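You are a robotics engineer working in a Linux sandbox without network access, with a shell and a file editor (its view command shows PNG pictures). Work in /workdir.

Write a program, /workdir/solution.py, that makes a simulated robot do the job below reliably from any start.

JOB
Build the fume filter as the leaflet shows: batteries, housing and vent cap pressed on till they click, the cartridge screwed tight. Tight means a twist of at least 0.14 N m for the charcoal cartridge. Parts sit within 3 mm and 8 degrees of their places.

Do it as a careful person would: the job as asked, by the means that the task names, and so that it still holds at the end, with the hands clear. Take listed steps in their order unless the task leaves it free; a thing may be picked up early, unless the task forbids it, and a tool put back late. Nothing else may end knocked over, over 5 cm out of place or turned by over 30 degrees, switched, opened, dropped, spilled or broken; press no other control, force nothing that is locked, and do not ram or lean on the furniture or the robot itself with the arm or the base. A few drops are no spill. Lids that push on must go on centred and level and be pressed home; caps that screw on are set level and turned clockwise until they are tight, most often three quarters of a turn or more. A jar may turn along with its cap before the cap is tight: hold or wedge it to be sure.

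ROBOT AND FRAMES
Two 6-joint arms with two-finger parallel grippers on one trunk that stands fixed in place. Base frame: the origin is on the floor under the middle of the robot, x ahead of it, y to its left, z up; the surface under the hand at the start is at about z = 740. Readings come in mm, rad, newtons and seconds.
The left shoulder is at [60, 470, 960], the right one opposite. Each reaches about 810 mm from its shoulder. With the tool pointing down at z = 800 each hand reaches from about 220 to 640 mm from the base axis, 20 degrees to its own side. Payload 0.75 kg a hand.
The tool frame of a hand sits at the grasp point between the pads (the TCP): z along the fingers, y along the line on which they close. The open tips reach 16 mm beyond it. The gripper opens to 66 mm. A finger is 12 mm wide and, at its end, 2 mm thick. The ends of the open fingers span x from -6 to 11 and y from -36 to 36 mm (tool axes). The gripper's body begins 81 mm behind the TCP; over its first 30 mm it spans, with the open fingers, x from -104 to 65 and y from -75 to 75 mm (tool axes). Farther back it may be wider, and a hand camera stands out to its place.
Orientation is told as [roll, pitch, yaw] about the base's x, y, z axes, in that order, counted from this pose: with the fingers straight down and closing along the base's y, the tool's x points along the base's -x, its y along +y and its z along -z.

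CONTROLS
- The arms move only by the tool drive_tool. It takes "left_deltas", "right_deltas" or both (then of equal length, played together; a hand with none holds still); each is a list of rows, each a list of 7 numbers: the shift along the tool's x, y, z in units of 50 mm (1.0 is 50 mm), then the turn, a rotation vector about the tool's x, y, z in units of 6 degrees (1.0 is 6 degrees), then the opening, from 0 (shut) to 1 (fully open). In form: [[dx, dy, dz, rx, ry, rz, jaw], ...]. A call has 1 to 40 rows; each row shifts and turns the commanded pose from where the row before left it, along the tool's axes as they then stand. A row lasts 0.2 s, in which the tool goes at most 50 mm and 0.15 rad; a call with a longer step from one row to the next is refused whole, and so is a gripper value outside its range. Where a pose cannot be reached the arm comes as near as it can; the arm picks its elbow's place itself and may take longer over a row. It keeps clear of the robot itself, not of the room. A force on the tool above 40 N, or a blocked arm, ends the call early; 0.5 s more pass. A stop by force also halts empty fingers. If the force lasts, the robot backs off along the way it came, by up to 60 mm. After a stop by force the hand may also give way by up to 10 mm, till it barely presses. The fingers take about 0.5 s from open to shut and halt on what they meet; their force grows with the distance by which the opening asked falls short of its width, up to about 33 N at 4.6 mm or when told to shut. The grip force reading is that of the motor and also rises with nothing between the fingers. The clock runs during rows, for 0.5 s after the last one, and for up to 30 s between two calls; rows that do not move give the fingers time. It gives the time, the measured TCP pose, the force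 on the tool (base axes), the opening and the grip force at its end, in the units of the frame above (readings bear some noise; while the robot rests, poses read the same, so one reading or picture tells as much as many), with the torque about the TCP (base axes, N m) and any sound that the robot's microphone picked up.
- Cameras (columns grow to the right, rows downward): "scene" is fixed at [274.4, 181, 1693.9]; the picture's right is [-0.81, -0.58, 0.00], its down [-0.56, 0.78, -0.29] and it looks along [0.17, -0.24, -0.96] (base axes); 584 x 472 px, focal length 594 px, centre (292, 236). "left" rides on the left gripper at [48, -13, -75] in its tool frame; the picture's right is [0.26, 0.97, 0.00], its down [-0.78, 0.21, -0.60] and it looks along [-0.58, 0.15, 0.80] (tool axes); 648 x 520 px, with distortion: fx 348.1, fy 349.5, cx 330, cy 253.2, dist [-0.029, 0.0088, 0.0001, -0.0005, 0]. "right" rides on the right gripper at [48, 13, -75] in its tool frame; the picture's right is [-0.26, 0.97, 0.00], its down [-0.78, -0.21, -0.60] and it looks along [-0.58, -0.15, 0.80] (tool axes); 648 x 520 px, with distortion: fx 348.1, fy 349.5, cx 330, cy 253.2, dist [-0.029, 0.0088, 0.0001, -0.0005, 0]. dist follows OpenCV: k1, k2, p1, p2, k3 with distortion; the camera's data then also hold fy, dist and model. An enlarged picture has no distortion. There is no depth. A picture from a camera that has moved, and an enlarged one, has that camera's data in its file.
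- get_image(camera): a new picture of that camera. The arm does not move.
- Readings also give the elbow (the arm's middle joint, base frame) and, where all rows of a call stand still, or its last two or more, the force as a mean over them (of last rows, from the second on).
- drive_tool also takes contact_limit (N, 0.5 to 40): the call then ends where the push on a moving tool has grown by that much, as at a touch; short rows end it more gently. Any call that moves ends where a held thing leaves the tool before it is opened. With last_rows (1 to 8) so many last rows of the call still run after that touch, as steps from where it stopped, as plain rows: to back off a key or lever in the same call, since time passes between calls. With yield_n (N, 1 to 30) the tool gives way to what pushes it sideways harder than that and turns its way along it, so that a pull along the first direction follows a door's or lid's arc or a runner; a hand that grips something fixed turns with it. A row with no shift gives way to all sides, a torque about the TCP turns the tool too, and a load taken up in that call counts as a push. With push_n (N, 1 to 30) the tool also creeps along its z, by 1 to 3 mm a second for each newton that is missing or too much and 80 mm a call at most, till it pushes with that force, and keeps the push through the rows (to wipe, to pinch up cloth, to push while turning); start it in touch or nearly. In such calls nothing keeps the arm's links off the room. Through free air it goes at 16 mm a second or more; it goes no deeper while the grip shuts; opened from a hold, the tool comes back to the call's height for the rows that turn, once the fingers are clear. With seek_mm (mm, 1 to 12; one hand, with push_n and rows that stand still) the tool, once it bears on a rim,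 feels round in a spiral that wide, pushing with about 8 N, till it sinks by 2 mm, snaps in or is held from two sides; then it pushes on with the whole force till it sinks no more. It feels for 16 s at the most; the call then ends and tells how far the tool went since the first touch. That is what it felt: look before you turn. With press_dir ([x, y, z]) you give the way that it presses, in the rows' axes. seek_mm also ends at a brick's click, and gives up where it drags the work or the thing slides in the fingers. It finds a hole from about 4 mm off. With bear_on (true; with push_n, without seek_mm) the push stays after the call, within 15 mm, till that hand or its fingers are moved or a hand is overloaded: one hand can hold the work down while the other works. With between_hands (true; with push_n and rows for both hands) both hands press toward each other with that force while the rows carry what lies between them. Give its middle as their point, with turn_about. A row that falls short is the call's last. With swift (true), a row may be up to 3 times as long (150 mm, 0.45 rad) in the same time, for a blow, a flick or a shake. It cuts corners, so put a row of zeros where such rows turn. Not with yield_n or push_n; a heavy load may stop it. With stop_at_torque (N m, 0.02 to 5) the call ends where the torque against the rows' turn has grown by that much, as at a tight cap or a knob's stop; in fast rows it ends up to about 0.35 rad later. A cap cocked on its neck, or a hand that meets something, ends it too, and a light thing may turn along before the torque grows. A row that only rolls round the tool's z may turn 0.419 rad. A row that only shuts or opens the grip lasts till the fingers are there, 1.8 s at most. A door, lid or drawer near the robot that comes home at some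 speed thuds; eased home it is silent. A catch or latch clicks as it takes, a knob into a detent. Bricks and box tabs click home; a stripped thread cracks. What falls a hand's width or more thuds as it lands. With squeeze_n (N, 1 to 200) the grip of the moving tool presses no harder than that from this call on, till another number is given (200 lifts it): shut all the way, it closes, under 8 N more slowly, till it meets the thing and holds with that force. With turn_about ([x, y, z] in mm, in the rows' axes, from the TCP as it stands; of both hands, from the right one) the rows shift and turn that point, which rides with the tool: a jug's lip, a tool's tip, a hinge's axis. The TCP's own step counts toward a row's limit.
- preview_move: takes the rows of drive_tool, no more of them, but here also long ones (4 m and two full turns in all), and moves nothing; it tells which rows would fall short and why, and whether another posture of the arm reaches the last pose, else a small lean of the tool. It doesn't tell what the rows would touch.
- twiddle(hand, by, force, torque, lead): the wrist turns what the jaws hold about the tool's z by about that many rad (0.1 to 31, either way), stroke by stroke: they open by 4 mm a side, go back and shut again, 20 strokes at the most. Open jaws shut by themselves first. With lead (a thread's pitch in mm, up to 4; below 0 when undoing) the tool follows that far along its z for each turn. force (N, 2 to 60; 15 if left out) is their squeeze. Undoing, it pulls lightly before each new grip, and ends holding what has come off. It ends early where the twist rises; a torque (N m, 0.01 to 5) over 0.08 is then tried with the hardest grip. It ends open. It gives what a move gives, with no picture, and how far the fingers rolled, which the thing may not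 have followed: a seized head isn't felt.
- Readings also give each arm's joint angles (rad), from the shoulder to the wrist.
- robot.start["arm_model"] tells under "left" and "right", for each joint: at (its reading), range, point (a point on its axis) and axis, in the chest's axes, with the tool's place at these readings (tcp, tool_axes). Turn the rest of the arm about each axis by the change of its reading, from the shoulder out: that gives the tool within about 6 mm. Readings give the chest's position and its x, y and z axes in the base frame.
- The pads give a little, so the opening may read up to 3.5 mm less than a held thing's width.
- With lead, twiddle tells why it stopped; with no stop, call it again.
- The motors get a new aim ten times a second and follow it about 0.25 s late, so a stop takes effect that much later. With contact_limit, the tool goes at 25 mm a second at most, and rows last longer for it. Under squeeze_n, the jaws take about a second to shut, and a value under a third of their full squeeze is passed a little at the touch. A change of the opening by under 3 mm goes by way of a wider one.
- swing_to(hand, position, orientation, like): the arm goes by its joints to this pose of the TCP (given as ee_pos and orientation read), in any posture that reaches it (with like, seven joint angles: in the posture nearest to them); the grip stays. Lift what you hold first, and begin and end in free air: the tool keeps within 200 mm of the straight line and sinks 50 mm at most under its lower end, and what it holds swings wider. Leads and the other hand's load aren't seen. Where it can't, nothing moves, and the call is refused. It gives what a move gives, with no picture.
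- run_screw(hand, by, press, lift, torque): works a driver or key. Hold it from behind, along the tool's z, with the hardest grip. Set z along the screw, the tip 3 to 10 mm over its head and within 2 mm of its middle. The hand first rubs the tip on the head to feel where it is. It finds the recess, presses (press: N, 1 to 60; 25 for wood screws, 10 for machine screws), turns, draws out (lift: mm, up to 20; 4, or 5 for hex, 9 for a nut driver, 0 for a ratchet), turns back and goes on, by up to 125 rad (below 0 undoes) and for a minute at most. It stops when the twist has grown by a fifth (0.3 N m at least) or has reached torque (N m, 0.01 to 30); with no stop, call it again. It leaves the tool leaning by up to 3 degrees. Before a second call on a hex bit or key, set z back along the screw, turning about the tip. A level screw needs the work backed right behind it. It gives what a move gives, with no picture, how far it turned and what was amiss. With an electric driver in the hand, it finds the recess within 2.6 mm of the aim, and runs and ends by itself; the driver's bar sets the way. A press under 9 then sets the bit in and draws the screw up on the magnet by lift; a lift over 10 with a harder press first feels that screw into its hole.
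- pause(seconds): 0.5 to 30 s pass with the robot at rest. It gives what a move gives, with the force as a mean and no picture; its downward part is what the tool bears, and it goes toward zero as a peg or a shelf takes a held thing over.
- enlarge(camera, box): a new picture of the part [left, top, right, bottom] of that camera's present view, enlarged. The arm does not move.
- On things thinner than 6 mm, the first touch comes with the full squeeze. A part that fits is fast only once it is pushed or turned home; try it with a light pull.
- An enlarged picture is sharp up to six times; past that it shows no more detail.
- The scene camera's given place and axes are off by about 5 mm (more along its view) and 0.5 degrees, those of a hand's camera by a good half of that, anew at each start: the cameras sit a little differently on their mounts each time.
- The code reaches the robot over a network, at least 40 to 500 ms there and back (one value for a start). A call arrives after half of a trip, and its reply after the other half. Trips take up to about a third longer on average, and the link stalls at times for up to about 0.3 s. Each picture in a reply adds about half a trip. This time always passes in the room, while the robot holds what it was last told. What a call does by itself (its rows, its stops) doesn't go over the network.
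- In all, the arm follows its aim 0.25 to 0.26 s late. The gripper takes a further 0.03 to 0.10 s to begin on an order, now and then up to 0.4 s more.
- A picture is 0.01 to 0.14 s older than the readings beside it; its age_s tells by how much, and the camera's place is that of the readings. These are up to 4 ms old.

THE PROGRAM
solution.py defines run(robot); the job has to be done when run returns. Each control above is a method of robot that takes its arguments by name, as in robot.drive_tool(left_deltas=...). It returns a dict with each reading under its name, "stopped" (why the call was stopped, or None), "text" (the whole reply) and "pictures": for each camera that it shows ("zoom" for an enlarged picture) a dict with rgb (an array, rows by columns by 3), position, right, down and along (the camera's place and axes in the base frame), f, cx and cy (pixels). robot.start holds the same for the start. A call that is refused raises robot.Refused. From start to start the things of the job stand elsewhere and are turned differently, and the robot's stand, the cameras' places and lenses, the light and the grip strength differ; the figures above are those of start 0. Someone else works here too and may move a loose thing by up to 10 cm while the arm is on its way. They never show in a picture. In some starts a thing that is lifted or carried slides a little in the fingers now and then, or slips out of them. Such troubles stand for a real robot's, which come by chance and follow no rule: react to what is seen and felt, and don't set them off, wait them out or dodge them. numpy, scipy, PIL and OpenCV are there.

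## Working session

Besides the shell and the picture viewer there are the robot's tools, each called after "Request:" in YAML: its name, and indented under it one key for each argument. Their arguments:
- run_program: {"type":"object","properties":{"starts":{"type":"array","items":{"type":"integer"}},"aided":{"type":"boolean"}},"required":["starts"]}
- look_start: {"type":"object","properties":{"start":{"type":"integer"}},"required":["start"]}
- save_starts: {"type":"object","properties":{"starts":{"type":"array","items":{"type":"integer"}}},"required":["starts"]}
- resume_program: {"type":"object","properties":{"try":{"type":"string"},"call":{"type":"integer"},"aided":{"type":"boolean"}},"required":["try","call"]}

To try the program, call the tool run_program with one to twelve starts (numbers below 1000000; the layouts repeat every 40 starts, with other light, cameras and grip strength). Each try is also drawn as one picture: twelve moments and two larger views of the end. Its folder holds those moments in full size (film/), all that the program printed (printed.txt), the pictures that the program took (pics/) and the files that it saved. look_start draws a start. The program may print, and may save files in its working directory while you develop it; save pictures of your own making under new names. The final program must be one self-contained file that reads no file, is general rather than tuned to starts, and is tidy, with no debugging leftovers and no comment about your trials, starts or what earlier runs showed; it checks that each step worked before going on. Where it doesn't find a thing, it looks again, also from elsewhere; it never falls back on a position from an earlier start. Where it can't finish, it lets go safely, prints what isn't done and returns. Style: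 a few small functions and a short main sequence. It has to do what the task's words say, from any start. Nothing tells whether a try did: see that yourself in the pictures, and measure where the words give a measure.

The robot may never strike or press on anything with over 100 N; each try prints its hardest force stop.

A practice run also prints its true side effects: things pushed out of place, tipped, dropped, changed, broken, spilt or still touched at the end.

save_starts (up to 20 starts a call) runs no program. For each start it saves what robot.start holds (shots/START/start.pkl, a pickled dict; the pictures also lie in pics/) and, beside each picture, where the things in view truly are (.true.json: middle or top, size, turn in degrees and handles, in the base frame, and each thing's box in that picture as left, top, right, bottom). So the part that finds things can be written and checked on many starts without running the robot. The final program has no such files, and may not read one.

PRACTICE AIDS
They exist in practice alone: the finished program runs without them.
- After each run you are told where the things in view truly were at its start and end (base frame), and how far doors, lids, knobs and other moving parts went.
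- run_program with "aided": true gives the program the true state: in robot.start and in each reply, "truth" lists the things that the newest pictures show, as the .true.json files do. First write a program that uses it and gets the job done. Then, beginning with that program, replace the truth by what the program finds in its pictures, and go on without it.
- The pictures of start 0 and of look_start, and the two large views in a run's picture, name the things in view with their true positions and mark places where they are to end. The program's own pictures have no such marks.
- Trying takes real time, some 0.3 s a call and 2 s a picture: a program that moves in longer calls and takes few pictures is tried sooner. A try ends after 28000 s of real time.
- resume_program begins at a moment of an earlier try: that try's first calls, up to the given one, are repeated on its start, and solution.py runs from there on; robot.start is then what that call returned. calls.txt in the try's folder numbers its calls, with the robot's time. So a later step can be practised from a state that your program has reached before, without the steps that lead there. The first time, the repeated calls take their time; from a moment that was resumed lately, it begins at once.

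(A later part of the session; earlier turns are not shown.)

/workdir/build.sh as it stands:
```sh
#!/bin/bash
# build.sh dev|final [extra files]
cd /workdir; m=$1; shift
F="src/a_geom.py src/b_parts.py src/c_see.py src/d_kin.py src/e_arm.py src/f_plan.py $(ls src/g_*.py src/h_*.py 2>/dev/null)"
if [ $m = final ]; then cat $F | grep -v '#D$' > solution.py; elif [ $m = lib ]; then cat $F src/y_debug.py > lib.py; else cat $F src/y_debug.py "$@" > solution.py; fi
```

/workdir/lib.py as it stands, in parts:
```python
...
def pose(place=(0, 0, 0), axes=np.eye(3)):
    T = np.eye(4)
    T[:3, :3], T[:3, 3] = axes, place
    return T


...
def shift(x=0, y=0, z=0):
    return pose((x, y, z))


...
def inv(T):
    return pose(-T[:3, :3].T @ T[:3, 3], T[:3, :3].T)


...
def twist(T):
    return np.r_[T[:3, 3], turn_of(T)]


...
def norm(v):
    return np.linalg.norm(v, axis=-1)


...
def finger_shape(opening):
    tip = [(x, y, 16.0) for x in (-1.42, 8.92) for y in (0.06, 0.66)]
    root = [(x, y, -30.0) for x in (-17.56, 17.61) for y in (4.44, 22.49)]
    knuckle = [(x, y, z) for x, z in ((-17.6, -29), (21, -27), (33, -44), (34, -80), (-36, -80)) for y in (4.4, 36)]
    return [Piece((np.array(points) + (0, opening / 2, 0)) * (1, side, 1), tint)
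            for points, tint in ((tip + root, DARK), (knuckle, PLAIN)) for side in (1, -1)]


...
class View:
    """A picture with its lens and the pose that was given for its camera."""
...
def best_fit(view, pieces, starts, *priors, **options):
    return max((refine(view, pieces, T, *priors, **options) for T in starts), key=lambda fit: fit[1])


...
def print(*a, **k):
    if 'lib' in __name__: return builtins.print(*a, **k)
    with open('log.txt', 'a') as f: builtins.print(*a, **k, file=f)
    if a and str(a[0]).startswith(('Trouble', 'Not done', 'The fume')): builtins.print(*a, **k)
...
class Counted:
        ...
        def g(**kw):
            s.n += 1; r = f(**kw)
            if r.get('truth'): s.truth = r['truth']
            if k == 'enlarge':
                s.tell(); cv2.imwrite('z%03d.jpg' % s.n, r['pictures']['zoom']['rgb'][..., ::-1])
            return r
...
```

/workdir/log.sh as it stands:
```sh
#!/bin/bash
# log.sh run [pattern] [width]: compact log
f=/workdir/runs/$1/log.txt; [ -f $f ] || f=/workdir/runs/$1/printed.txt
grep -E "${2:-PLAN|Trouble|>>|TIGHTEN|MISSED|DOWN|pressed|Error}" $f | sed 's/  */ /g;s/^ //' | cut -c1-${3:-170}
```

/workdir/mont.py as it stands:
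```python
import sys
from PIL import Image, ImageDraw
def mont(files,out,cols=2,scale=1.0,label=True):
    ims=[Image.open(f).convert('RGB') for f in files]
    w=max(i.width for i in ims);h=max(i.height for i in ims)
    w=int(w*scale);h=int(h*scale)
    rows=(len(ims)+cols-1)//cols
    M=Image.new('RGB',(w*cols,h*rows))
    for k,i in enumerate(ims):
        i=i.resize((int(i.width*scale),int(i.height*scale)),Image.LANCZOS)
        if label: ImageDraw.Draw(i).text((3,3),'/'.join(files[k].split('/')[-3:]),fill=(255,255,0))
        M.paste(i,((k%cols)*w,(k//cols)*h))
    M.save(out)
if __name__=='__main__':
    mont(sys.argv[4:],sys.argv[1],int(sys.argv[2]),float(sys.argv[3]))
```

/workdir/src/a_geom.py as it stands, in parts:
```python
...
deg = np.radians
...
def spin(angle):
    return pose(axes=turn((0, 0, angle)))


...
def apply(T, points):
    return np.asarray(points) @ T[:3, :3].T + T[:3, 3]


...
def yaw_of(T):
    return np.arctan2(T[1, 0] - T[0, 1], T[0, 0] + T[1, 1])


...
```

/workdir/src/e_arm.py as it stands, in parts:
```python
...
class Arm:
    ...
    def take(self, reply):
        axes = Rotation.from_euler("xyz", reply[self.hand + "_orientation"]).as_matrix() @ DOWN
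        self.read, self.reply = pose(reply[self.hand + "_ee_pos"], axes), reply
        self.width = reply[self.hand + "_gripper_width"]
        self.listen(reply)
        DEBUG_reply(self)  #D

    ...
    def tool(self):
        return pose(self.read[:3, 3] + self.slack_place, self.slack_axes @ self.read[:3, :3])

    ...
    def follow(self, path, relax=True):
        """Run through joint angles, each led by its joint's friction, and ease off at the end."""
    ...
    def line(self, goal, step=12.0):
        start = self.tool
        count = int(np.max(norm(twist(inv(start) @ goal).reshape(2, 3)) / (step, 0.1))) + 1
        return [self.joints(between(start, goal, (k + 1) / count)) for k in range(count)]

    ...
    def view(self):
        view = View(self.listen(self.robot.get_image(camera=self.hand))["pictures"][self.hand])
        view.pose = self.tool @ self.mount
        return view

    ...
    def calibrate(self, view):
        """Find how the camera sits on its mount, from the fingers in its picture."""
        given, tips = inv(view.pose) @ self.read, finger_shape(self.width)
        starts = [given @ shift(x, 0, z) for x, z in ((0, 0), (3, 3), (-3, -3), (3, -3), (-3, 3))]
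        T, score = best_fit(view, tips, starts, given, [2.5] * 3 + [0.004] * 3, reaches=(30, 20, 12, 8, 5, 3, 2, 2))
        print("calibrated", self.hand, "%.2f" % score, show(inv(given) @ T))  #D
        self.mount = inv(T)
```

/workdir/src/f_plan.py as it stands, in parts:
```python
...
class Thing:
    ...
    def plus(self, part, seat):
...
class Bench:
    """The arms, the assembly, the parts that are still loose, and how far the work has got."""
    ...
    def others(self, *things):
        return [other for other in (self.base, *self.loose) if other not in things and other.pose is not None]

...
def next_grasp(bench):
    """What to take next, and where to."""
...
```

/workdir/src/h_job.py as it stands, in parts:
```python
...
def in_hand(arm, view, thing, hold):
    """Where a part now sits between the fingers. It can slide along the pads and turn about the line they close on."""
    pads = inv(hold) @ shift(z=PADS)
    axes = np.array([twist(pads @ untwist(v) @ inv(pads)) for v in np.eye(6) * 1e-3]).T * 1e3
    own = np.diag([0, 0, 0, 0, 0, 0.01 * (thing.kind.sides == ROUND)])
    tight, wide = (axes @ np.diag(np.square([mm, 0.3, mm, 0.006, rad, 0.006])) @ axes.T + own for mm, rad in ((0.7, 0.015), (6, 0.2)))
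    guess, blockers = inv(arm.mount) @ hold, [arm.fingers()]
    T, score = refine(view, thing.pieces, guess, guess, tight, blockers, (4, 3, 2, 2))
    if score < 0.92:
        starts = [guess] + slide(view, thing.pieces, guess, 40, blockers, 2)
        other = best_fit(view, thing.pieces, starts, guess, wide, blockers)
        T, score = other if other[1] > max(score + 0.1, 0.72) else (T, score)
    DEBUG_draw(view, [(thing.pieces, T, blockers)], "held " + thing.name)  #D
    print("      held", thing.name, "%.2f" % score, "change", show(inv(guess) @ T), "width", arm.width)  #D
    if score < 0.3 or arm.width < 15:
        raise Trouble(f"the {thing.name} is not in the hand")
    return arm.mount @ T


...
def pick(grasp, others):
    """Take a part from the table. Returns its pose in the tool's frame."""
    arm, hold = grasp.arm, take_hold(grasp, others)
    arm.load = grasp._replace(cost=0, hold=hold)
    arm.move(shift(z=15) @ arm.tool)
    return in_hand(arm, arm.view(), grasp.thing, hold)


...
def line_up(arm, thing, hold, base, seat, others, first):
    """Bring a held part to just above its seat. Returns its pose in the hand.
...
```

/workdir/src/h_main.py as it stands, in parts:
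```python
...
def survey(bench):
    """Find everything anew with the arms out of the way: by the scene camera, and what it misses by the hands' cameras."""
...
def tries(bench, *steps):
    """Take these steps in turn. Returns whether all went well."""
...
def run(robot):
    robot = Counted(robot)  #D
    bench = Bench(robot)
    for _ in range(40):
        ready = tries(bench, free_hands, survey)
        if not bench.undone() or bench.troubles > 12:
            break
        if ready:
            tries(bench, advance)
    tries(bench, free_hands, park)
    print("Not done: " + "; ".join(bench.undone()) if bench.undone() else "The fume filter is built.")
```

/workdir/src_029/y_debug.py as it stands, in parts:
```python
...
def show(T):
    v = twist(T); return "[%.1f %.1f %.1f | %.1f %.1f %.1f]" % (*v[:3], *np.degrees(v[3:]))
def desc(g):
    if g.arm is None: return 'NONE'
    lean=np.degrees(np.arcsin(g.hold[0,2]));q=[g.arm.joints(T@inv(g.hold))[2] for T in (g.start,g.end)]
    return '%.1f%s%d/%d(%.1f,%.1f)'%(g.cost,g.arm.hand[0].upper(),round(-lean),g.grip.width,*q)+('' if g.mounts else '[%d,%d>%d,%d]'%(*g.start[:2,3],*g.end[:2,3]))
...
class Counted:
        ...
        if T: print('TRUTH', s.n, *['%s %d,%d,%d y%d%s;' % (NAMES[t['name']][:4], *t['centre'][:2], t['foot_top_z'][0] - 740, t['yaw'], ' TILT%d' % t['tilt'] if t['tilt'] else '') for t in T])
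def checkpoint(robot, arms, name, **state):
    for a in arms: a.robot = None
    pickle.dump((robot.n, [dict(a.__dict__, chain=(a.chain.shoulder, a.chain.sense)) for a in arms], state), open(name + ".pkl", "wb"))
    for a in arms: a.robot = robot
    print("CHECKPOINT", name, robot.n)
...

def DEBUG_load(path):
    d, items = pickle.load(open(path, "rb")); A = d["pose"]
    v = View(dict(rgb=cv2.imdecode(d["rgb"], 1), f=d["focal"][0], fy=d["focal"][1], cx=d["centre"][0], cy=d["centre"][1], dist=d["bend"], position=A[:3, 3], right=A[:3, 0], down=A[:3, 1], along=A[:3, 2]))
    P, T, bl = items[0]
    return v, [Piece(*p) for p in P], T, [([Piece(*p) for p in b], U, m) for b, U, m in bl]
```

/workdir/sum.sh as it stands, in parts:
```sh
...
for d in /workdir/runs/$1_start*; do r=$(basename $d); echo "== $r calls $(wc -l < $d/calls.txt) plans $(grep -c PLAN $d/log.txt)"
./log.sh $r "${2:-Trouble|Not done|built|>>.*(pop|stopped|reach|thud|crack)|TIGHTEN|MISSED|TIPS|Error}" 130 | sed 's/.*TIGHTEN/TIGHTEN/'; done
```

```bash
cd /workdir && ./build.sh lib && ls shots | wc -l && cat runs/030_start6/pics/000_left.json | tr -d ' \n' | cut -c1-500; echo; cat > cal1.py <<'E'
import sys,glob,json
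from lib import *
def load(p):
    d=json.load(open(p[:-4]+'.json')); d['rgb']=cv2.imread(p)[...,::-1]; return View(d)
def given_of(hand):
    at={'left':((48,-13,-75),(0.26,0.97,0),(-0.78,0.21,-0.6),(-0.58,0.15,0.8)),'right':((48,13,-75),(-0.26,0.97,0),(-0.78,-0.21,-0.6),(-0.58,-0.15,0.8))}[hand]
    return inv(pose(at[0],Rotation.from_matrix(np.array(at[1:]).T).as_matrix()))
tips=finger_shape(66); SP=[2.5]*3+[0.004]*3
def old(v,g): return best_fit(v,tips,[g@shift(x,0,z) for x,z in ((0,0),(3,3),(-3,-3),(3,-3),(-3,3))],g,SP,reaches=(30,20,12,8,5,3,2,2))
def new(v,g):
    T,s=best_fit(v,tips,[g@shift(*o) for o in itertools.product((-3,3),repeat=3)]+[g],g,SP,reaches=(30,20,12,8,5,3,2,2))
    return best_fit(v,tips,[T@shift(*o) for o in itertools.product((0,-2.5,2.5),repeat=3)],g,SP,reaches=(8,5,3,2,2))
def job(p):
    v=load(p);g=given_of('left' if 'left' in p else 'right');t=time.time()
    a=old(v,g);t1=time.time();b=new(v,g)
    return p,a[1],b[1],twist(inv(g)@a[0])[:3],twist(inv(g)@b[0])[:3],time.time()-t1
if __name__=='__main__':
    from multiprocessing import Pool
    seen={}
    for p in sorted(glob.glob('shots/*/pics/000_[lr]*.png')+glob.glob('runs/*/pics/000_[lr]*.png')):
        import re; k=(re.search(r'(\d+)/pics',p)[1],p[-9:]); seen.setdefault(k,p)
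    R=Pool(2).map(job,list(seen.values()))
    print(len(R),'mean time',np.mean([r[5] for r in R]))
    for r in R:
        if min(r[1],r[2])<0.9 or norm(r[3]-r[4])>0.5: print(r[0],'%.2f %.2f'%r[1:3],r[3],r[4])
E
OMP_NUM_THREADS=1 python cal1.py
```

```text
20
{"position":[321.0,184.4,1091.5],"right":[-0.2571,0.9663,0.0091],"down":[0.7814,0.2024,0.5904],"along":[0.5687,0.159,-0.8071],"f":348.1,"cx":330.0,"cy":253.2,"fy":349.5,"dist":[-0.029,0.0088,0.0001,-0.0005,0],"model":"radial","age_s":0.025}

60 mean time 0.47506652275721234
runs/002_start0/pics/000_right.png 0.62 0.95 [-3.7  0.7 -6.3] [-6.3 -1.8 -0.6]
runs/027_start46/pics/000_left.png 0.68 0.92 [ 0.4 -0.5 -1.8] [-1.9  2.3  5.1]
runs/030_start6/pics/000_left.png 0.68 0.97 [-0.5 -0.6 -3.8] [-3.1  2.   2.3]
```

```bash
cd /workdir && ./log.sh 030_start11 "." 150 | grep -v "found" | sed -n 3,45p | cut -c1-140; ./log.sh 030_start14 "TRUTH" 220 | tail -2; ls runs/030_start11 runs/030_start14 | grep ^z | tr '\n' ' '
```

```text
TRUTH 3 chas 475,-57,0 y87; fan 317,146,0 y102; dust 382,259,0 y69; batt 425,111,0 y179; batt 456,-183,0 y15; hous 499,139,0 y-78; cart 351,
PLAN chassis 3.9R16/47(1.1,1.3)[469,-59>424,-59] False 3
#1 sight chassis 0.74 moved [-2.0 9.4 0.0 | 0.0 0.0 0.0] slack [0.0 0.0 0.9 | 4.1 2.2 -0.0]
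#2 sight chassis 0.83 moved [-0.6 0.8 0.0 | 0.0 0.0 0.0] slack [0.0 0.0 -0.4 | 4.1 2.5 0.0]
reach chassis 18 [-0.1 -0.5 -1.4 | -0.3 -0.1 0.1]
#3 sight chassis 0.82 moved [-0.4 -0.3 0.0 | 0.0 0.0 0.0] slack [0.0 -0.0 -0.5 | 4.1 2.7 0.1]
reach chassis 4 [1.1 0.2 -0.3 | -0.0 -0.1 -0.2]
gripped 46.6 33.4
dragged [-1.4, -6.2, 0.0] 46.6
TRUTH 20 chas 434,-61,0 y86; fan 317,146,0 y102; dust 382,259,0 y69; batt 425,111,0 y179; batt 456,-183,0 y15; hous 499,139,0 y-78; cart 351
PLAN fan 4.1L40/40(2.3,1.0) True 20
#4 sight fan 0.91 moved [2.2 0.6 0.0 | 0.0 0.0 0.0] slack [0.0 -0.0 -0.7 | 0.2 -0.2 0.5]
#5 sight fan 0.84 moved [-0.4 0.1 0.0 | 0.0 0.0 0.0] slack [-0.0 0.0 -0.4 | 0.3 -0.2 0.5]
reach fan 18 [1.5 -0.7 0.2 | 0.2 0.2 -0.2]
#6 sight fan 0.85 moved [0.1 -0.2 0.0 | 0.0 0.0 0.0] slack [0.0 -0.0 -0.5 | 0.6 -0.1 0.4]
reach fan 0 [1.2 -0.7 1.6 | -0.0 -0.0 -0.2]
gripped 38.5 33.2
#7 held fan 0.83 change [0.3 -0.0 0.2 | -0.0 -0.3 0.0] width 38.5
vantage [17.2 28.7 -20.1 | 0.5 0.3 -0.1]
#8 held fan 0.79 change [0.2 0.0 -0.0 | -0.0 -0.2 0.0] width 38.5
#9 sight chassis 0.79 moved [1.6 -3.4 0.0 | 0.0 0.0 0.0] slack [0.0 0.0 -1.2 | -0.1 0.0 -0.2]
#10 held fan 0.25 change [0.4 -0.0 0.8 | -0.0 -0.3 0.0] width 38.4
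Trouble: the fan is not in the hand
TRUTH 41 chas 434,-61,0 y86; fan 432,-60,33 y86 TILT1; dust 382,259,0 y69; batt 425,111,0 y179; batt 456,-183,0 y15; hous 499,139,0 y-78; ca
>> 87.0 left ['stopped in row 9 (left hand): the held thing left the tool; the commanded pose is now the measured one']
Trouble: the left arm fell short: stopped in row 9 (left hand): the held thing left the tool; the commanded pose is now the measured one
TRUTH 48 chas 434,-61,0 y86; fan 300,44,0 y-23 TILT180; dust 382,259,0 y69; batt 425,111,0 y179; batt 456,-183,0 y15; hous 499,139,0 y-78; c
TRUTH 55 chas 434,-61,0 y86; fan 300,44,0 y-23 TILT180; dust 382,259,0 y69; batt 425,111,0 y179; batt 456,-183,0 y15; hous 499,139,0 y-78; c
TRUTH 62 chas 434,-61,0 y86; fan 300,44,0 y-23 TILT180; dust 382,259,0 y69; batt 425,111,0 y179; batt 456,-183,0 y15; hous 499,139,0 y-78; c
TRUTH 69 chas 434,-61,0 y86; fan 300,44,0 y-23 TILT180; dust 382,259,0 y69; batt 425,111,0 y179; batt 456,-183,0 y15; hous 499,139,0 y-78; c
TRUTH 76 chas 434,-61,0 y86; fan 300,44,0 y-23 TILT180; dust 382,259,0 y69; batt 425,111,0 y179; batt 456,-183,0 y15; hous 499,139,0 y-78; c
TRUTH 83 chas 434,-61,0 y86; fan 300,44,0 y-23 TILT180; dust 382,259,0 y69; batt 425,111,0 y179; batt 456,-183,0 y15; hous 499,139,0 y-78; c
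TRUTH 90 chas 434,-61,0 y86; fan 300,44,0 y-23 TILT180; dust 382,259,0 y69; batt 425,111,0 y179; batt 456,-183,0 y15; hous 499,139,0 y-78; c
TRUTH 97 chas 434,-61,0 y86; fan 300,44,0 y-23 TILT180; dust 382,259,0 y69; batt 425,111,0 y179; batt 456,-183,0 y15; hous 499,139,0 y-78; c
TRUTH 104 chas 434,-61,0 y86; fan 300,44,0 y-23 TILT180; dust 382,259,0 y69; batt 425,111,0 y179; batt 456,-183,0 y15; hous 499,139,0 y-78; 
TRUTH 111 chas 434,-61,0 y86; fan 300,44,0 y-23 TILT180; dust 382,259,0 y69; batt 425,111,0 y179; batt 456,-183,0 y15; hous 499,139,0 y-78; 
TRUTH 118 chas 434,-61,0 y86; fan 300,44,0 y-23 TILT180; dust 382,259,0 y69; batt 425,111,0 y179; batt 456,-183,0 y15; hous 499,139,0 y-78; 
Not done: mounting the fan; mounting the battery; mounting the battery; mounting the housing; mounting the cartridge; mounting the dust filt
TRUTH 229 chas 381,24,0 y-176; fan 381,23,11 y4; dust 370,118,0 y-10; batt 426,27,11 y3; batt 336,20,11 y4; hous 381,24,11 y-176; cart 222,154,-9 y-61 TILT90; vent 370,-154,0 y121;
TRUTH 236 chas 381,24,0 y-176; fan 381,23,11 y4; dust 370,118,0 y-10; batt 426,27,11 y3; batt 336,20,11 y4; hous 381,24,11 y-176; cart 222,154,-9 y-61 TILT90; vent 370,-154,0 y121;
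z003.jpg z020.jpg z041.jpg z048.jpg z055.jpg z062.jpg z069.jpg z076.jpg z083.jpg z090.jpg z097.jpg z104.jpg z111.jpg z118.jpg z003.jpg z039.jpg z066.jpg z100.jpg z128.jpg z132.jpg z152.jpg z166.jpg z173.jpg z180.jpg z187.jpg z194.jpg z201.jpg z208.jpg z215.jpg z222.jpg z229.jpg z236.jpg 
```

```bash
cd /workdir && ./log.sh 030_start14 "." 190 | grep -v "found" | grep -B22 -A3 "left the tool; the commanded pose is now the measured one'" | cut -c1-190; python mont.py m.png 2 0.8 runs/030_start11/z041.jpg runs/030_start11/z048.jpg runs/030_start14/z152.jpg runs/030_start14/z166.jpg
```

```text
PLAN cartridge 5.1R24/50(1.6,1.0)[511,-164>290,125] False 128
#57Trouble: the cartridge is not where it was
TRUTH 132 chas 381,24,0 y-176; fan 381,23,11 y4; dust 370,118,0 y-10; batt 426,27,11 y3; batt 336,20,11 y4; hous 381,24,11 y-176; cart 548,-111,0 y-150; vent 370,-154,0 y121;
PLAN cartridge 5.3R32/50(1.4,1.0)[543,-114>290,150] False 132
#58 sight cartridge 0.76 moved [5.7 -0.4 0.0 | 0.0 0.0 -0.3] slack [0.0 0.0 -2.2 | -2.0 -1.3 1.6]
#59 sight cartridge 0.72 moved [0.9 -0.2 0.0 | 0.0 0.0 -0.0] slack [0.0 -0.0 -2.7 | -1.9 -1.2 1.6]
reach cartridge 38 [-1.3 0.6 0.7 | 0.1 0.2 0.1]
#60 sight cartridge 0.83 moved [-0.4 -0.7 0.0 | 0.0 0.0 0.0] slack [0.0 -0.0 -2.2 | -1.7 -1.1 1.6]
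reach cartridge 0 [0.5 0.4 -0.7 | 0.1 0.2 0.2]
gripped 48.8 23.5
#61 held cartridge 0.76 change [0.2 -0.0 0.0 | -0.1 0.0 1.2] width 48.8
#62 held cartridge 0.73 change [-0.1 -0.0 0.0 | -0.1 0.1 1.0] width 48.8
set down [2.5 -2.9 3.2 | -0.5 -0.6 0.3] [-3.6, -10.5, 6.8]
TRUTH 152 chas 381,24,0 y-176; fan 381,23,11 y4; dust 370,118,0 y-10; batt 426,27,11 y3; batt 336,20,11 y4; hous 381,24,11 y-176; cart 292,153,0 y-124; vent 370,-154,0 y121;
PLAN cartridge 0.9L0/50(1.9,1.0) True 152
#63 sight cartridge 0.74 moved [4.1 4.1 0.0 | 0.0 0.0 0.7] slack [0.0 0.0 -3.1 | 0.6 0.5 0.7]
#64 sight cartridge 0.74 moved [-0.0 -0.0 0.0 | 0.0 0.0 0.0] slack [0.0 0.0 -2.8 | 0.7 0.4 0.7]
reach cartridge 38 [1.1 0.9 1.6 | 0.1 -0.2 -0.3]
#65 sight cartridge 0.76 moved [-0.5 -0.7 0.0 | 0.0 0.0 0.0] slack [0.0 -0.0 -2.3 | 0.8 0.3 0.7]
reach cartridge 0 [0.5 0.7 1.4 | 0.1 0.1 -0.2]
gripped 48.2 23.6
#66 held cartridge 0.66 change [-0.2 -0.0 -0.1 | -0.0 0.0 0.6] width 48.2
>> 330.5 left ['stopped in row 6 (left hand): the held thing left the tool; the commanded pose is now the measured one']
Trouble: the left arm fell short: stopped in row 6 (left hand): the held thing left the tool; the commanded pose is now the measured one
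TRUTH 166 chas 381,24,0 y-176; fan 381,23,11 y4; dust 370,118,0 y-10; batt 426,27,11 y3; batt 336,20,11 y4; hous 381,24,11 y-176; cart 222,154,-9 y-61 TILT90; vent 370,-154,0 y121;
TRUTH 173 chas 381,24,0 y-176; fan 381,23,11 y4; dust 370,118,0 y-10; batt 426,27,11 y3; batt 336,20,11 y4; hous 381,24,11 y-176; cart 222,154,-9 y-61 TILT90; vent 370,-154,0 y121;
```

View /workdir/m.png

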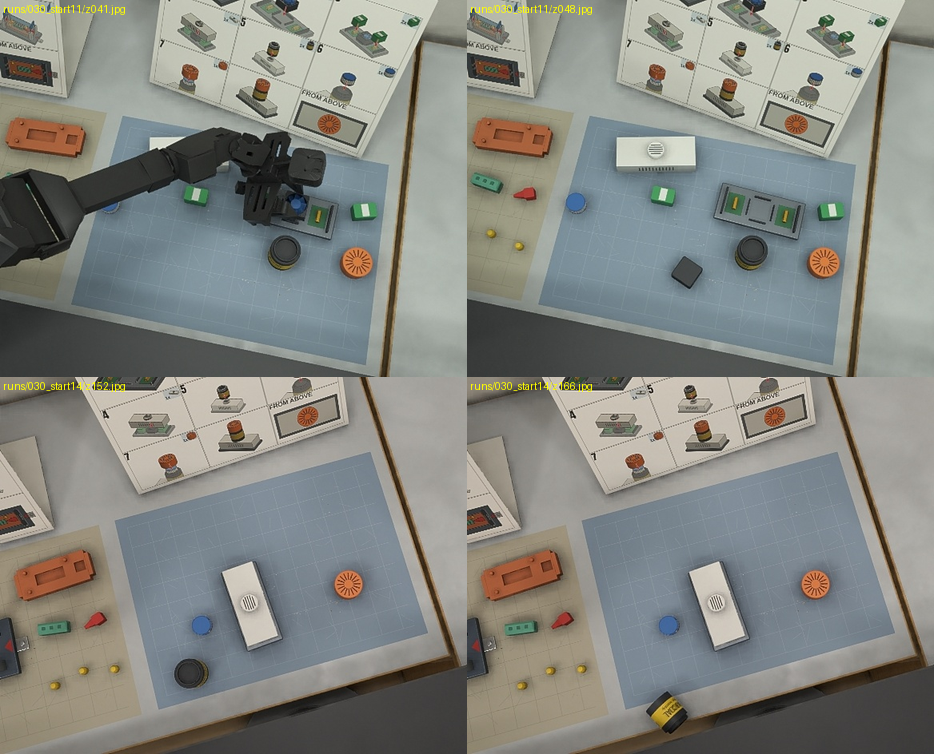

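```bash
cd /workdir && ./log.sh 030_start12 "PLAN|Trouble|>>|TIGHTEN|DOWN|pressed|TIPS|TRUTH" 200 | sed 's/; dust[^;]*//;s/; fan[^;]*//;s/; vent.*//;s/stopped in row.*at 4/FORCE 4/' | awk '/PLAN housing/{p=1} p' | cut -c1-135 | head -75
```

```text
PLAN housing 4.8L16/32(1.1,1.2)[582,155>340,-50] False 135
TRUTH 159 chas 493,-187,0 y-164; batt 536,-175,11 y15 TILT1; batt 450,-199,11 y16; hous 344,-49,0 y60; cart 370,95,0 y71
PLAN housing 0.4R8/56(1.5,1.4) True 159
DOWN housing [4.3 0.9 9.8 | 0.2 -0.9 0.2] [-5.8, -3.2, 15.9]
DOWN housing [1.6 0.7 4.3 | 0.1 -0.4 0.5] [-4.9, -3.5, 6.9]
pressed 36 [2.8, 2.3, 32.5]
DOWN housing [5.4 1.9 5.6 | 0.3 -1.0 0.1] [-3.2, -3.5, 7.7]
pressed 36 [8.6, 4.4, 32.9]
DOWN housing [1.9 -0.0 8.7 | 0.3 -0.9 0.1] [-7.6, -4.3, 14.2]
DOWN housing [6.7 -0.8 6.7 | 0.2 -1.1 0.1] [-6.3, -4.5, 8.7]
DOWN housing [1.6 3.4 10.8 | 0.2 -0.9 0.4] [-5.0, -1.6, 15.8]
Trouble: the housing does not go in
TRUTH 249 chas 493,-187,0 y-164; batt 536,-175,11 y15 TILT2; batt 449,-200,11 y16; hous 493,-184,57 y16; cart 370,95,0 y71
TRUTH 261 chas 493,-187,0 y-164; batt 536,-175,11 y15 TILT2; batt 449,-200,11 y16; hous 347,-31,0 y0; cart 370,95,0 y71
PLAN housing 0.6R8/56(1.3,1.4) True 261
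DOWN housing [0.8 1.3 4.9 | 0.1 -0.3 0.3] [-4.8, -2.1, 11.0]
pressed 36 [4.5, 4.3, 34.7]
DOWN housing [4.3 0.8 4.9 | 0.0 -0.6 0.3] [-4.6, -3.8, 7.7]
pressed 36 [7.8, 4.5, 34.4]
DOWN housing [4.3 1.7 6.2 | 0.2 -0.6 -0.2] [-5.1, -5.0, 9.7]
pressed 36 [3.4, 0.2, 32.3]
DOWN housing [2.3 0.2 6.9 | 0.0 -1.0 0.8] [-3.3, -2.7, 9.6]
DOWN housing [6.1 0.1 7.5 | 0.2 -1.1 0.2] [-5.5, -4.8, 9.7]
DOWN housing [0.9 1.7 5.8 | 0.1 -0.5 -0.1] [-5.2, -5.2, 11.1]
pressed 36 [4.9, 2.1, 32.3]
Trouble: the housing does not go in
TRUTH 392 chas 492,-187,0 y-164; batt 536,-175,11 y15 TILT2; batt 449,-200,11 y16; hous 496,-185,43 y17 TILT4; cart 370,95,0 y71
TRUTH 404 chas 492,-187,0 y-164; batt 536,-175,11 y15 TILT2; batt 449,-200,11 y16; hous 347,-29,0 y1; cart 370,95,0 y71
PLAN housing 0.6R8/56(1.3,1.4) True 404
DOWN housing [2.7 1.5 5.5 | 0.1 -0.9 0.3] [-1.9, -1.4, 7.6]
pressed 36 [4.0, 3.9, 33.4]
DOWN housing [1.6 1.1 5.0 | 0.2 -0.4 0.4] [-8.2, -5.5, 9.7]
pressed 36 [0.9, -0.8, 34.3]
DOWN housing [2.7 2.6 3.6 | 0.0 -0.3 0.1] [-2.8, -0.4, 10.7]
>> 825.6 right ['heard: snap']
pressed 18 [0.9, 1.5, 18.5]
TRUTH 479 chas 492,-187,0 y-164; batt 536,-175,11 y15 TILT2; batt 449,-200,11 y16; hous 492,-187,11 y16; cart 370,95,0 y71
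PLAN cartridge 3.5L8/50(1.6,1.3)[375,96>290,-25] False 479
TRUTH 501 chas 492,-187,0 y-164; batt 536,-175,11 y15 TILT2; batt 449,-200,11 y16; hous 492,-187,11 y16; cart 294,-24,0 y49
PLAN cartridge 0.4R0/50(1.4,1.3) True 501
>> 919.5 right ['heard: pop']
DOWN cartridge [0.7 -0.2 5.4 | -0.1 0.1 0.4] [-3.5, -1.7, 10.1]
TRUTH 543 chas 492,-187,0 y-164; batt 536,-175,11 y15 TILT2; batt 449,-199,11 y16; hous 492,-187,12 y16; cart 492,-187,49 y-103
TIPS [-3.0, -1.8, 3.3] True
>> 966.1 right ['heard: snap']
pressed 6 [8.7, 4.9, 12.9]
TRUTH 556 chas 492,-187,0 y-164; batt 536,-175,11 y15 TILT2; batt 449,-199,11 y16; hous 492,-187,11 y16; cart 492,-187,48 y-103
0.18 0.23 0.22 0.27 0.26 0.46 0.60 TIGHTEN ['0.46', '0.60'] [3.6, 1.9, 11.9] 48.1
>> 1113.2 right ["right hand out of reach, approached as far as the arm can: row 1 (row 1: the arm can't take that pose from this postu
TRUTH 635 chas 490,-189,0 y-165; batt 534,-177,11 y14 TILT2; batt 447,-201,11 y15; hous 490,-189,11 y15; cart 490,-189,43 y17
PLAN dust filter 0.8R16/34(1.2,1.6) True 635
DOWN dust filter [0.6 -0.3 -1.8 | 0.2 -0.1 0.1] [-1.7, 0.0, 4.2]
TRUTH 675 chas 490,-189,0 y-165; batt 534,-177,11 y14 TILT2; batt 447,-201,11 y15; hous 490,-189,11 y15; cart 490,-189,43 y17
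PLAN vent cap 0.1R0/50(2.0,1.2) True 675
>> 1234.6 right ['heard: pop']
DOWN vent cap [-2.3 0.2 4.5 | 0.0 -2.8 -0.6] [-3.2, -1.2, 12.3]
TRUTH 716 chas 490,-189,0 y-165; batt 534,-177,11 y14 TILT2; batt 447,-201,11 y15; hous 490,-189,11 y15; cart 490,-189,43 y17
TIPS [2.2, 0.9, 7.9] True
>> 1268.3 right ['heard: snap']
pressed 12 [-8.4, -4.5, 14.0]
TRUTH 734 chas 490,-189,0 y-165; batt 534,-177,11 y14 TILT2; batt 447,-201,11 y15; hous 490,-189,11 y15; cart 490,-189,43 y17
TIPS [-4.0, -2.6, 5.8] True
pressed 36 [3.0, 2.6, 35.2]
TRUTH 756 chas 490,-189,0 y-165; batt 533,-177,11 y14 TILT2; batt 447,-201,11 y15; hous 490,-189,11 y15; cart 490,-189,43 y17
TIPS [-1.1, -0.5, 7.5] True
pressed 36 [6.3, 5.1, 34.6]
TRUTH 780 chas 490,-189,0 y-165; batt 533,-177,11 y14 TILT2; batt 447,-201,11 y15; hous 490,-189,11 y15; cart 490,-189,43 y17
TIPS [2.9, 2.3, 10.1] True
>> 1372.6 right ['FORCE 40 N (the readings are from after the stop); the commanded pose is now the measured one']
pressed 36 [-4.0, -2.1, 3.4]
TRUTH 802 chas 490,-189,0 y-165; batt 533,-177,11 y14 TILT2; batt 447,-201,11 y15; hous 490,-189,11 y15; cart 490,-189,43 y17
TIPS [3.3, 2.4, 3.1] True
pressed 36 [-1.5, 0.2, 23.7]
TRUTH 836 chas 490,-189,0 y-165; batt 533,-177,11 y14 TILT2; batt 447,-201,11 y15; hous 490,-190,11 y15; cart 490,-190,43 y17
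TIPS [-2.4, -1.9, 6.0] True
```

```bash
cd /workdir && for r in 15 16 18 9 17; do echo "== $r"; ./log.sh 030_start$r "PLAN|Trouble|>>|TIGHTEN|DOWN|pressed|TIPS" 200 | sed 's/^[-0-9. ]*>>/>>/;s/.*TIGHTEN/TIGHTEN/' | awk '/PLAN housing/{p=1} /PLAN dust/{p=0} p' | cut -c1-100 | uniq; done
```

```text
== 15
PLAN housing 0.8L8/56(1.5,1.2) True 121
DOWN housing [2.3 -0.8 6.7 | -0.2 -0.4 0.3] [-7.6, 10.2, 8.7]
DOWN housing [2.4 -0.6 6.7 | -0.5 -0.5 -0.2] [-7.3, 9.2, 12.1]
DOWN housing [4.4 -0.1 6.9 | -0.3 -0.8 -0.2] [-5.8, 8.8, 9.3]
DOWN housing [0.6 -2.7 2.4 | -0.4 -0.5 0.1] [-0.5, -0.4, 4.7]
>> 356.1 left ['heard: snap']
pressed 3 [-5.5, 6.0, 7.4]
PLAN cartridge 5.3R16/50(1.3,1.1)[519,-135>290,75] False 179
PLAN cartridge 1.1L0/50(1.7,1.0) True 201
>> 458.2 left ['heard: pop']
DOWN cartridge [-0.5 -0.6 5.4 | -0.3 0.2 -1.4] [2.8, -3.1, 15.0]
TIPS [1.3, -2.0, 3.6] True
>> 512.5 left ['heard: snap']
pressed 3 [-4.6, 4.6, 6.3]
TIGHTEN ['0.46', '0.47'] [-9.5, 10.7, 7.6] 49.0
== 16
PLAN housing 0.9L8/56(1.3,1.3) True 162
DOWN housing [-0.1 1.1 1.2 | 0.1 0.0 -0.0] [-2.5, 2.3, 3.5]
>> 331.7 left ['heard: snap']
pressed 9 [-5.2, 6.6, 9.3]
PLAN cartridge 4.0L16/50(1.1,2.1)[272,-77>340,200] False 191
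PLAN cartridge 0.4L0/50(1.9,1.2) True 213
>> 429.4 left ['heard: pop']
DOWN cartridge [0.1 -0.2 5.8 | 1.0 0.3 -1.3] [0.9, -3.4, 12.5]
TIPS [2.6, -1.5, 3.5] True
>> 481.8 left ['heard: snap']
pressed 6 [2.0, -0.9, 11.0]
>> 552.1 left ['heard: pop']
TIPS [-3.0, 1.8, 6.1] True
>> 602.0 left ['heard: snap']
pressed 3 [-0.8, 0.0, 10.3]
TIGHTEN ['0.42', '0.54'] [0.3, -1.1, 10.5] 48.3
== 18
PLAN housing 0.4L8/56(2.3,1.4) True 163
DOWN housing [3.8 1.8 9.3 | 0.4 -0.8 -0.0] [-3.2, 3.9, 15.8]
DOWN housing [2.3 -0.1 4.1 | 0.1 -0.5 -0.1] [-3.8, 3.4, 7.5]
pressed 36 [8.9, -6.4, 34.9]
DOWN housing [4.6 1.8 9.1 | 0.2 -0.6 -0.0] [-2.9, 2.8, 14.7]
DOWN housing [0.7 -0.5 1.6 | 0.4 -0.3 -0.3] [-3.5, 4.0, 4.3]
>> 392.3 left ['heard: snap']
pressed 3 [-0.3, 2.1, 6.9]
PLAN cartridge 0.4L0/50(1.8,1.2) True 238
DOWN cartridge [2.6 -0.5 9.4 | 0.0 2.3 1.3] [-1.8, -0.4, 10.8]
DOWN cartridge [3.2 1.4 7.4 | -0.4 0.6 -0.6] [1.2, -0.5, 10.5]
DOWN cartridge [3.5 2.1 7.6 | -0.3 0.3 1.4] [-0.1, 2.2, 11.0]
>> 485.1 left ['heard: pop']
DOWN cartridge [-0.5 -0.1 5.6 | -0.2 -0.1 0.1] [-1.2, 2.0, 15.2]
>> 530.1 left ['heard: snap']
TIPS [2.9, -3.6, 3.5] False
TIGHTEN ['0.37', '0.44'] [-8.5, 5.9, 10.8] 48.1
== 9
PLAN housing 2.7L16/56(0.8,1.4) True 282
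#112Trouble: the chassis is not where it was
PLAN housing 0.7L8/56(1.4,1.3) True 312
#119Trouble: the chassis is not where it was
PLAN housing 1.3L16/56(2.1,1.4) True 338
DOWN housing [1.5 -0.5 8.7 | -0.3 -0.3 0.3] [-3.8, 5.5, 15.4]
DOWN housing [0.0 -0.1 1.4 | 0.0 -0.0 0.1] [-2.3, 4.0, 4.7]
>> 751.2 left ['heard: snap']
pressed 6 [-1.3, 1.5, 10.7]
PLAN cartridge 2.2R0/50(1.8,0.9) True 374
DOWN cartridge [0.6 0.2 5.1 | 0.0 1.2 1.2] [3.7, 5.4, 13.8]
TIGHTEN ['0.37', '0.37'] [-4.2, -8.3, 8.1] 48.0
== 17
PLAN housing 4.9L24/32(1.1,1.5)[515,49>290,-50] False 121
PLAN housing 0.4R8/56(1.6,1.4) True 144
DOWN housing [0.9 -0.6 7.0 | -0.1 -0.2 0.2] [-5.0, -4.7, 12.7]
DOWN housing [0.5 -0.6 1.0 | -0.2 -0.3 0.1] [-1.0, -1.8, 4.9]
>> 310.8 right ['heard: snap']
pressed 3 [-3.4, -3.6, 6.1]
PLAN cartridge 3.5L8/50(1.5,1.3)[410,94>290,-25] False 181
#67Trouble: the cartridge is not where it was
PLAN cartridge 3.5L8/50(1.8,1.3)[340,112>290,-25] False 188
PLAN cartridge 0.3R0/50(1.4,1.3) True 208
DOWN cartridge [1.4 -1.3 5.4 | -0.1 -0.4 1.1] [2.9, 1.3, 12.1]
TIGHTEN ['0.43', '0.48'] [-1.8, -1.4, 9.2] 48.9
```

```bash
cd /workdir && for r in 12 15; do ./log.sh 030_start$r "." 200 | grep -v found | awk '/PLAN housing.*True/{p=1} p' | head -26 | grep -v "MISSED\|sight housing\|reach housing" | cut -c1-130; echo; done; python mont.py m.png 3 0.7 $(ls runs/030_start12/d0*see_chassis* | awk -F'/d' '$2+0>62' | head -3) $(ls runs/030_start15/d0*see_chassis* | awk -F'/d' '$2+0>46' | head -3)
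```

```text
PLAN housing 0.4R8/56(1.5,1.4) True 159
gripped 55.2 33.0
#58 held housing 0.95 change [-0.0 0.0 0.0 | 0.1 0.0 -0.2] width 55.2
vantage [-29.4 -77.7 -26.6 | -0.5 0.3 0.2]
#59 held housing 0.84 change [-0.0 0.0 0.0 | 0.0 -0.0 -0.1] width 55.2
#60 sight chassis 0.71 moved [-5.8 3.2 0.0 | 0.0 0.0 0.0] slack [0.0 0.0 -2.9 | -0.7 0.5 -1.1]
line_up [-1.6 -1.1 12.5 | 0.0 0.1 0.0]
line_up [0.6 0.8 15.7 | 0.1 -0.1 -0.0]
line_up [-2.3 0.2 13.0 | 0.1 0.2 -0.1]
line_up [0.7 -0.4 14.5 | 0.0 -0.1 0.3]
DOWN housing [4.3 0.9 9.8 | 0.2 -0.9 0.2] [-5.8, -3.2, 15.9]
vantage [-28.6 -78.8 -24.8 | -0.3 0.2 0.0]
#61 held housing 0.83 change [-0.1 -0.0 0.0 | -0.0 0.3 -0.0] width 55.2
#62 sight chassis 0.84 moved [0.7 1.2 0.0 | 0.0 0.0 0.0] slack [0.0 0.0 -3.9 | -0.3 0.9 -1.5]
line_up [0.8 -0.8 15.2 | -0.2 -0.0 0.0]
line_up [-0.7 -0.6 14.1 | -0.1 0.1 0.0]
line_up [2.5 1.4 16.0 | 0.1 -0.4 -0.1]
line_up [-0.6 0.0 13.3 | 0.2 -0.0 0.2]
DOWN housing [1.6 0.7 4.3 | 0.1 -0.4 0.5] [-4.9, -3.5, 6.9]
pressed 36 [2.8, 2.3, 32.5]

PLAN housing 0.8L8/56(1.5,1.2) True 121
gripped 55.2 32.9
#52 held housing 0.89 change [-0.4 0.1 0.1 | 0.1 0.1 -0.1] width 55.2
vantage [-24.8 82.0 -4.5 | -0.4 0.1 -0.1]
#53 held housing 0.77 change [-0.1 0.0 -0.0 | 0.0 0.1 0.0] width 55.2
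#54 sight chassis 0.67 moved [-6.8 6.5 0.0 | 0.0 0.0 0.0] slack [0.0 0.0 -1.2 | -0.3 1.0 -0.5]
line_up [0.6 0.9 11.9 | 0.1 -0.2 0.1]
line_up [-1.4 -0.3 12.8 | 0.1 0.2 -0.2]
line_up [0.1 0.4 12.7 | -0.1 0.0 -0.0]
DOWN housing [2.3 -0.8 6.7 | -0.2 -0.4 0.3] [-7.6, 10.2, 8.7]
vantage [-27.3 79.7 -10.2 | 0.2 -0.3 -0.1]
#55 held housing 0.78 change [-1.2 0.0 0.1 | 0.1 4.4 0.1] width 55.2
#56 sight chassis 0.86 moved [0.0 -0.9 0.0 | 0.0 0.0 0.0] slack [0.0 0.0 -1.6 | 0.1 0.7 -0.4]
line_up [-0.6 0.6 13.6 | 0.0 0.2 -0.0]
DOWN housing [2.4 -0.6 6.7 | -0.5 -0.5 -0.2] [-7.3, 9.2, 12.1]
vantage [21.5 79.3 -18.0 | 0.3 -0.2 -0.1]
#57 held housing 0.90 change [-1.1 0.0 0.2 | 0.1 4.3 -0.1] width 55.2
#58 sight chassis 0.82 moved [1.5 1.5 0.0 | 0.0 0.0 0.0] slack [0.0 0.0 -1.8 | 0.1 0.9 -0.9]
line_up [0.3 0.4 15.1 | -0.0 -0.1 -0.1]
```

View /workdir/m.png

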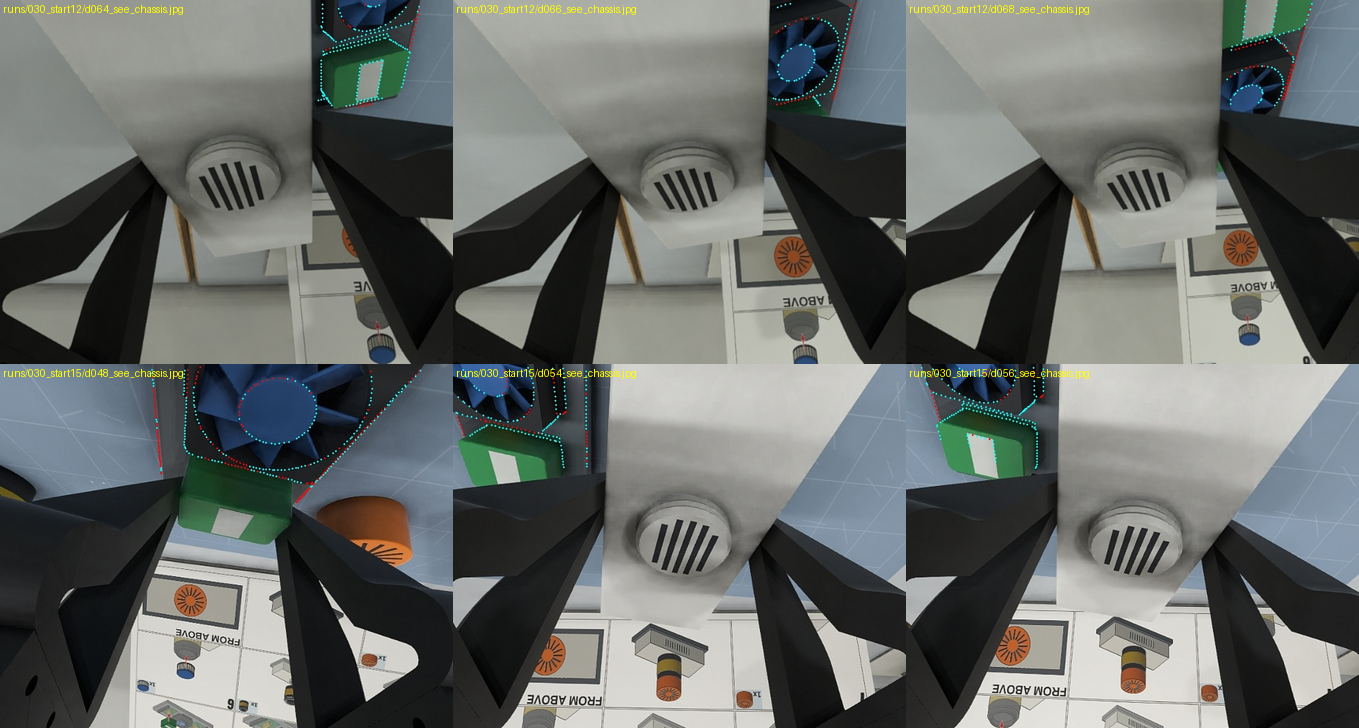

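```bash
cd /workdir && cat > ed.py <<'E'
def sub(path, a, b):
    path = '/workdir/src/' + path; s = open(path).read(); assert s.count(a) == 1, (path, a, s.count(a)); open(path, 'w').write(s.replace(a, b))
def swap(path, a, b, new):
    path = '/workdir/src/' + path; s = open(path).read(); i = s.index(a); j = s.index(b, i + 1) if b else len(s); open(path, 'w').write(s[:i] + new + s[j:])
A, B, C, D, E, F, G, J, M, Y = 'a_geom.py b_parts.py c_see.py d_kin.py e_arm.py f_plan.py g_survey.py h_job.py h_main.py y_debug.py'.split()
E
python - <<'EOF'
from ed import *
swap(E, "        given, tips = inv(view.pose)", '        print("calibrated"', '''        T = given = inv(view.pose) @ self.read
        for steps, reaches in (((-3, 3), (30, 20, 12)), ((0, -2.5, 2.5), ())):
            starts = [T @ shift(*step) for step in itertools.product(steps, repeat=3)]
            T, score = best_fit(view, finger_shape(self.width), starts, given, [2.5] * 3 + [0.004] * 3, reaches=reaches + (8, 5, 3, 2, 2))
''')
sub(E, "            T, score = best_fit(view, finger_shape", "            T, score = best_fit(view, finger_shape")
sub(J, "np.square([mm, 0.3, mm, 0.006, rad, 0.006])) @ axes.T + own for mm, rad in ((0.7, 0.015), (6, 0.2)))", "np.square([mm, across, mm, 0.006, rad, 0.006])) @ axes.T + own\n                   for mm, across, rad in ((0.7, 0.3, 0.015), (6, 1.2, 0.2)))")
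swap(Y, "def checkpoint(", "def DEBUG_load", '''def checkpoint(bench):
    robot = bench.robot
    for o in (bench, *bench.arms): o.robot = None
    class P(pickle.Pickler):
        def persistent_id(s, o): return o.__name__ if isinstance(o, type) and o.__name__ in ('Bench','Arm','Chain','Thing','Piece','View','Grip','Kind','Grasp') else None
    with open('c%04d.pkl' % robot.n, 'wb') as f:
        d = copy.copy(bench); d.arms = [copy.copy(a) for a in bench.arms]
        for a in d.arms: a.reply = {k: v for k, v in a.reply.items() if k != 'pictures'}; a.lens = small(a.lens)
        d.scene = small(d.scene); P(f).dump(d)
    for o in (bench, *bench.arms): o.robot = robot
def small(v):
    v = copy.copy(v); v.rgb = v.smooth = None; return v
def restore(robot, run, n):
    class U(pickle.Unpickler):
        def persistent_load(s, k): return globals()[k]
    bench = U(open('/workdir/runs/%s/c%04d.pkl' % (run, n), 'rb')).load(); robot = Counted(robot, n)
    for o in (bench, *bench.arms): o.robot = robot
    return bench
def afresh(robot, start, n, done):
    """A bench for a resumed try without a checkpoint, with parked arms and `done` parts mounted."""
    st = dict(robot.pause(seconds=0.5)); st['arm_model'] = pickle.load(open('/workdir/shots/%d/start.pkl' % start, 'rb'))['arm_model']
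    st['pictures'] = {c: robot.get_image(camera=c)['pictures'][c] for c in ('scene', 'left', 'right')}
    robot = Counted(robot, n + 4); robot.start = st; bench = Bench(robot)
    for a in bench.arms:
        r = robot.swing_to(hand=a.hand, position=st[a.hand + '_ee_pos'], orientation=st[a.hand + '_orientation'], like=st[a.hand + '_joint angles']); a.take(r)
    for _ in range(done):
        name, seat = bench.steps.pop(0); part = bench.loose.pop(0); bench.base = bench.base.plus(part, seat)
    return bench
def truth_gap(robot, name):
    robot.get_image(camera='scene'); T = {t['name']: t for t in robot.truth}
    if name not in T or 'filter chassis' not in T: return 'hidden'
    c, t = T['filter chassis'], T[name]; d = apply(spin(-deg(c['yaw'])), np.subtract(t['centre'], c['centre']))
    return 'true %s yaw %d/%d tilt %d foot %d' % (d, c['yaw'], t['yaw'], t['tilt'], t['foot_top_z'][0] - 740)

''')
sub(M, '''        if ready:
            tries(bench, advance)
''', '''        if ready:
            checkpoint(bench)  #D
            tries(bench, advance)
''')
EOF
python - <<'EOF'
import pickle,json
d=json.load(open('/workdir/shots/12/pics/000_scene.true.json')); print(str(d)[:600])
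EOF
cat > x1.py <<'EOF'


def run(robot):
    bench = afresh(robot, 12, 159, 3); robot = bench.robot
    survey(bench); g = next_grasp(bench); print("PLAN", desc(g))
    arm, thing, base = g.arm, g.thing, bench.base
    hold = pick(g, bench.others(thing)); seat = inv(base.pose) @ g.end; others = bench.others(thing, base)
    hold = line_up(arm, thing, hold, base, seat, others, True)
    print("SEAT yaw", np.degrees(yaw_of(g.end)), truth_gap(robot, 'filter housing'))
    arm.follow(arm.line(base.pose @ seat @ shift(0, 0, 9) @ inv(hold), 2.5), relax=False)
    print("NEAR", show(inv(base.pose @ seat) @ arm.tool @ hold), arm.reply[arm.hand + "_contact_force"], truth_gap(robot, 'filter housing'))
    way = [float(v) for v in -arm.tool[2, :3]]
    r = robot.drive_tool(**{arm.hand + "_deltas": [[0] * 7] * 3}, push_n=15, seek_mm=5, press_dir=way)
    print(r["text"]); arm.take(r)
    print("SEEK", show(inv(base.pose @ seat) @ arm.tool @ hold), truth_gap(robot, 'filter housing'))
    r = robot.pause(seconds=1); arm.take(r)
    print("PAUSE", show(inv(base.pose @ seat) @ arm.tool @ hold), arm.reply[arm.hand + "_contact_force"])
    in_hand(arm, arm.view(), thing, hold)
EOF
./build.sh dev x1.py
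```

```text
{'time_s': 0.0, 'things': [{'name': 'filter chassis', 'centre': [495.0, -88.0, 750.0], 'size': [152.0, 68.0, 21.0], 'yaw': -163.0, 'tilt': 0, 'foot_top_z': [740.0, 761.0], 'box': [292, 147, 344, 217]}, {'name': 'filter fan', 'centre': [441.0, 157.0, 750.0], 'size': [40.0, 40.0, 20.0], 'yaw': 101.0, 'tilt': 0, 'foot_top_z': [740.0, 760.0], 'box': [207, 221, 233, 247]}, {'name': 'dust filter', 'centre': [295.0, 66.0, 750.0], 'size': [34.0, 34.0, 20.0], 'yaw': -106.0, 'tilt': 0, 'foot_top_z': [740.0, 760.0], 'box': [273, 279, 290, 297]}, {'name': 'battery pack', 'centre': [356.0, -127.0, 751.0], 
```

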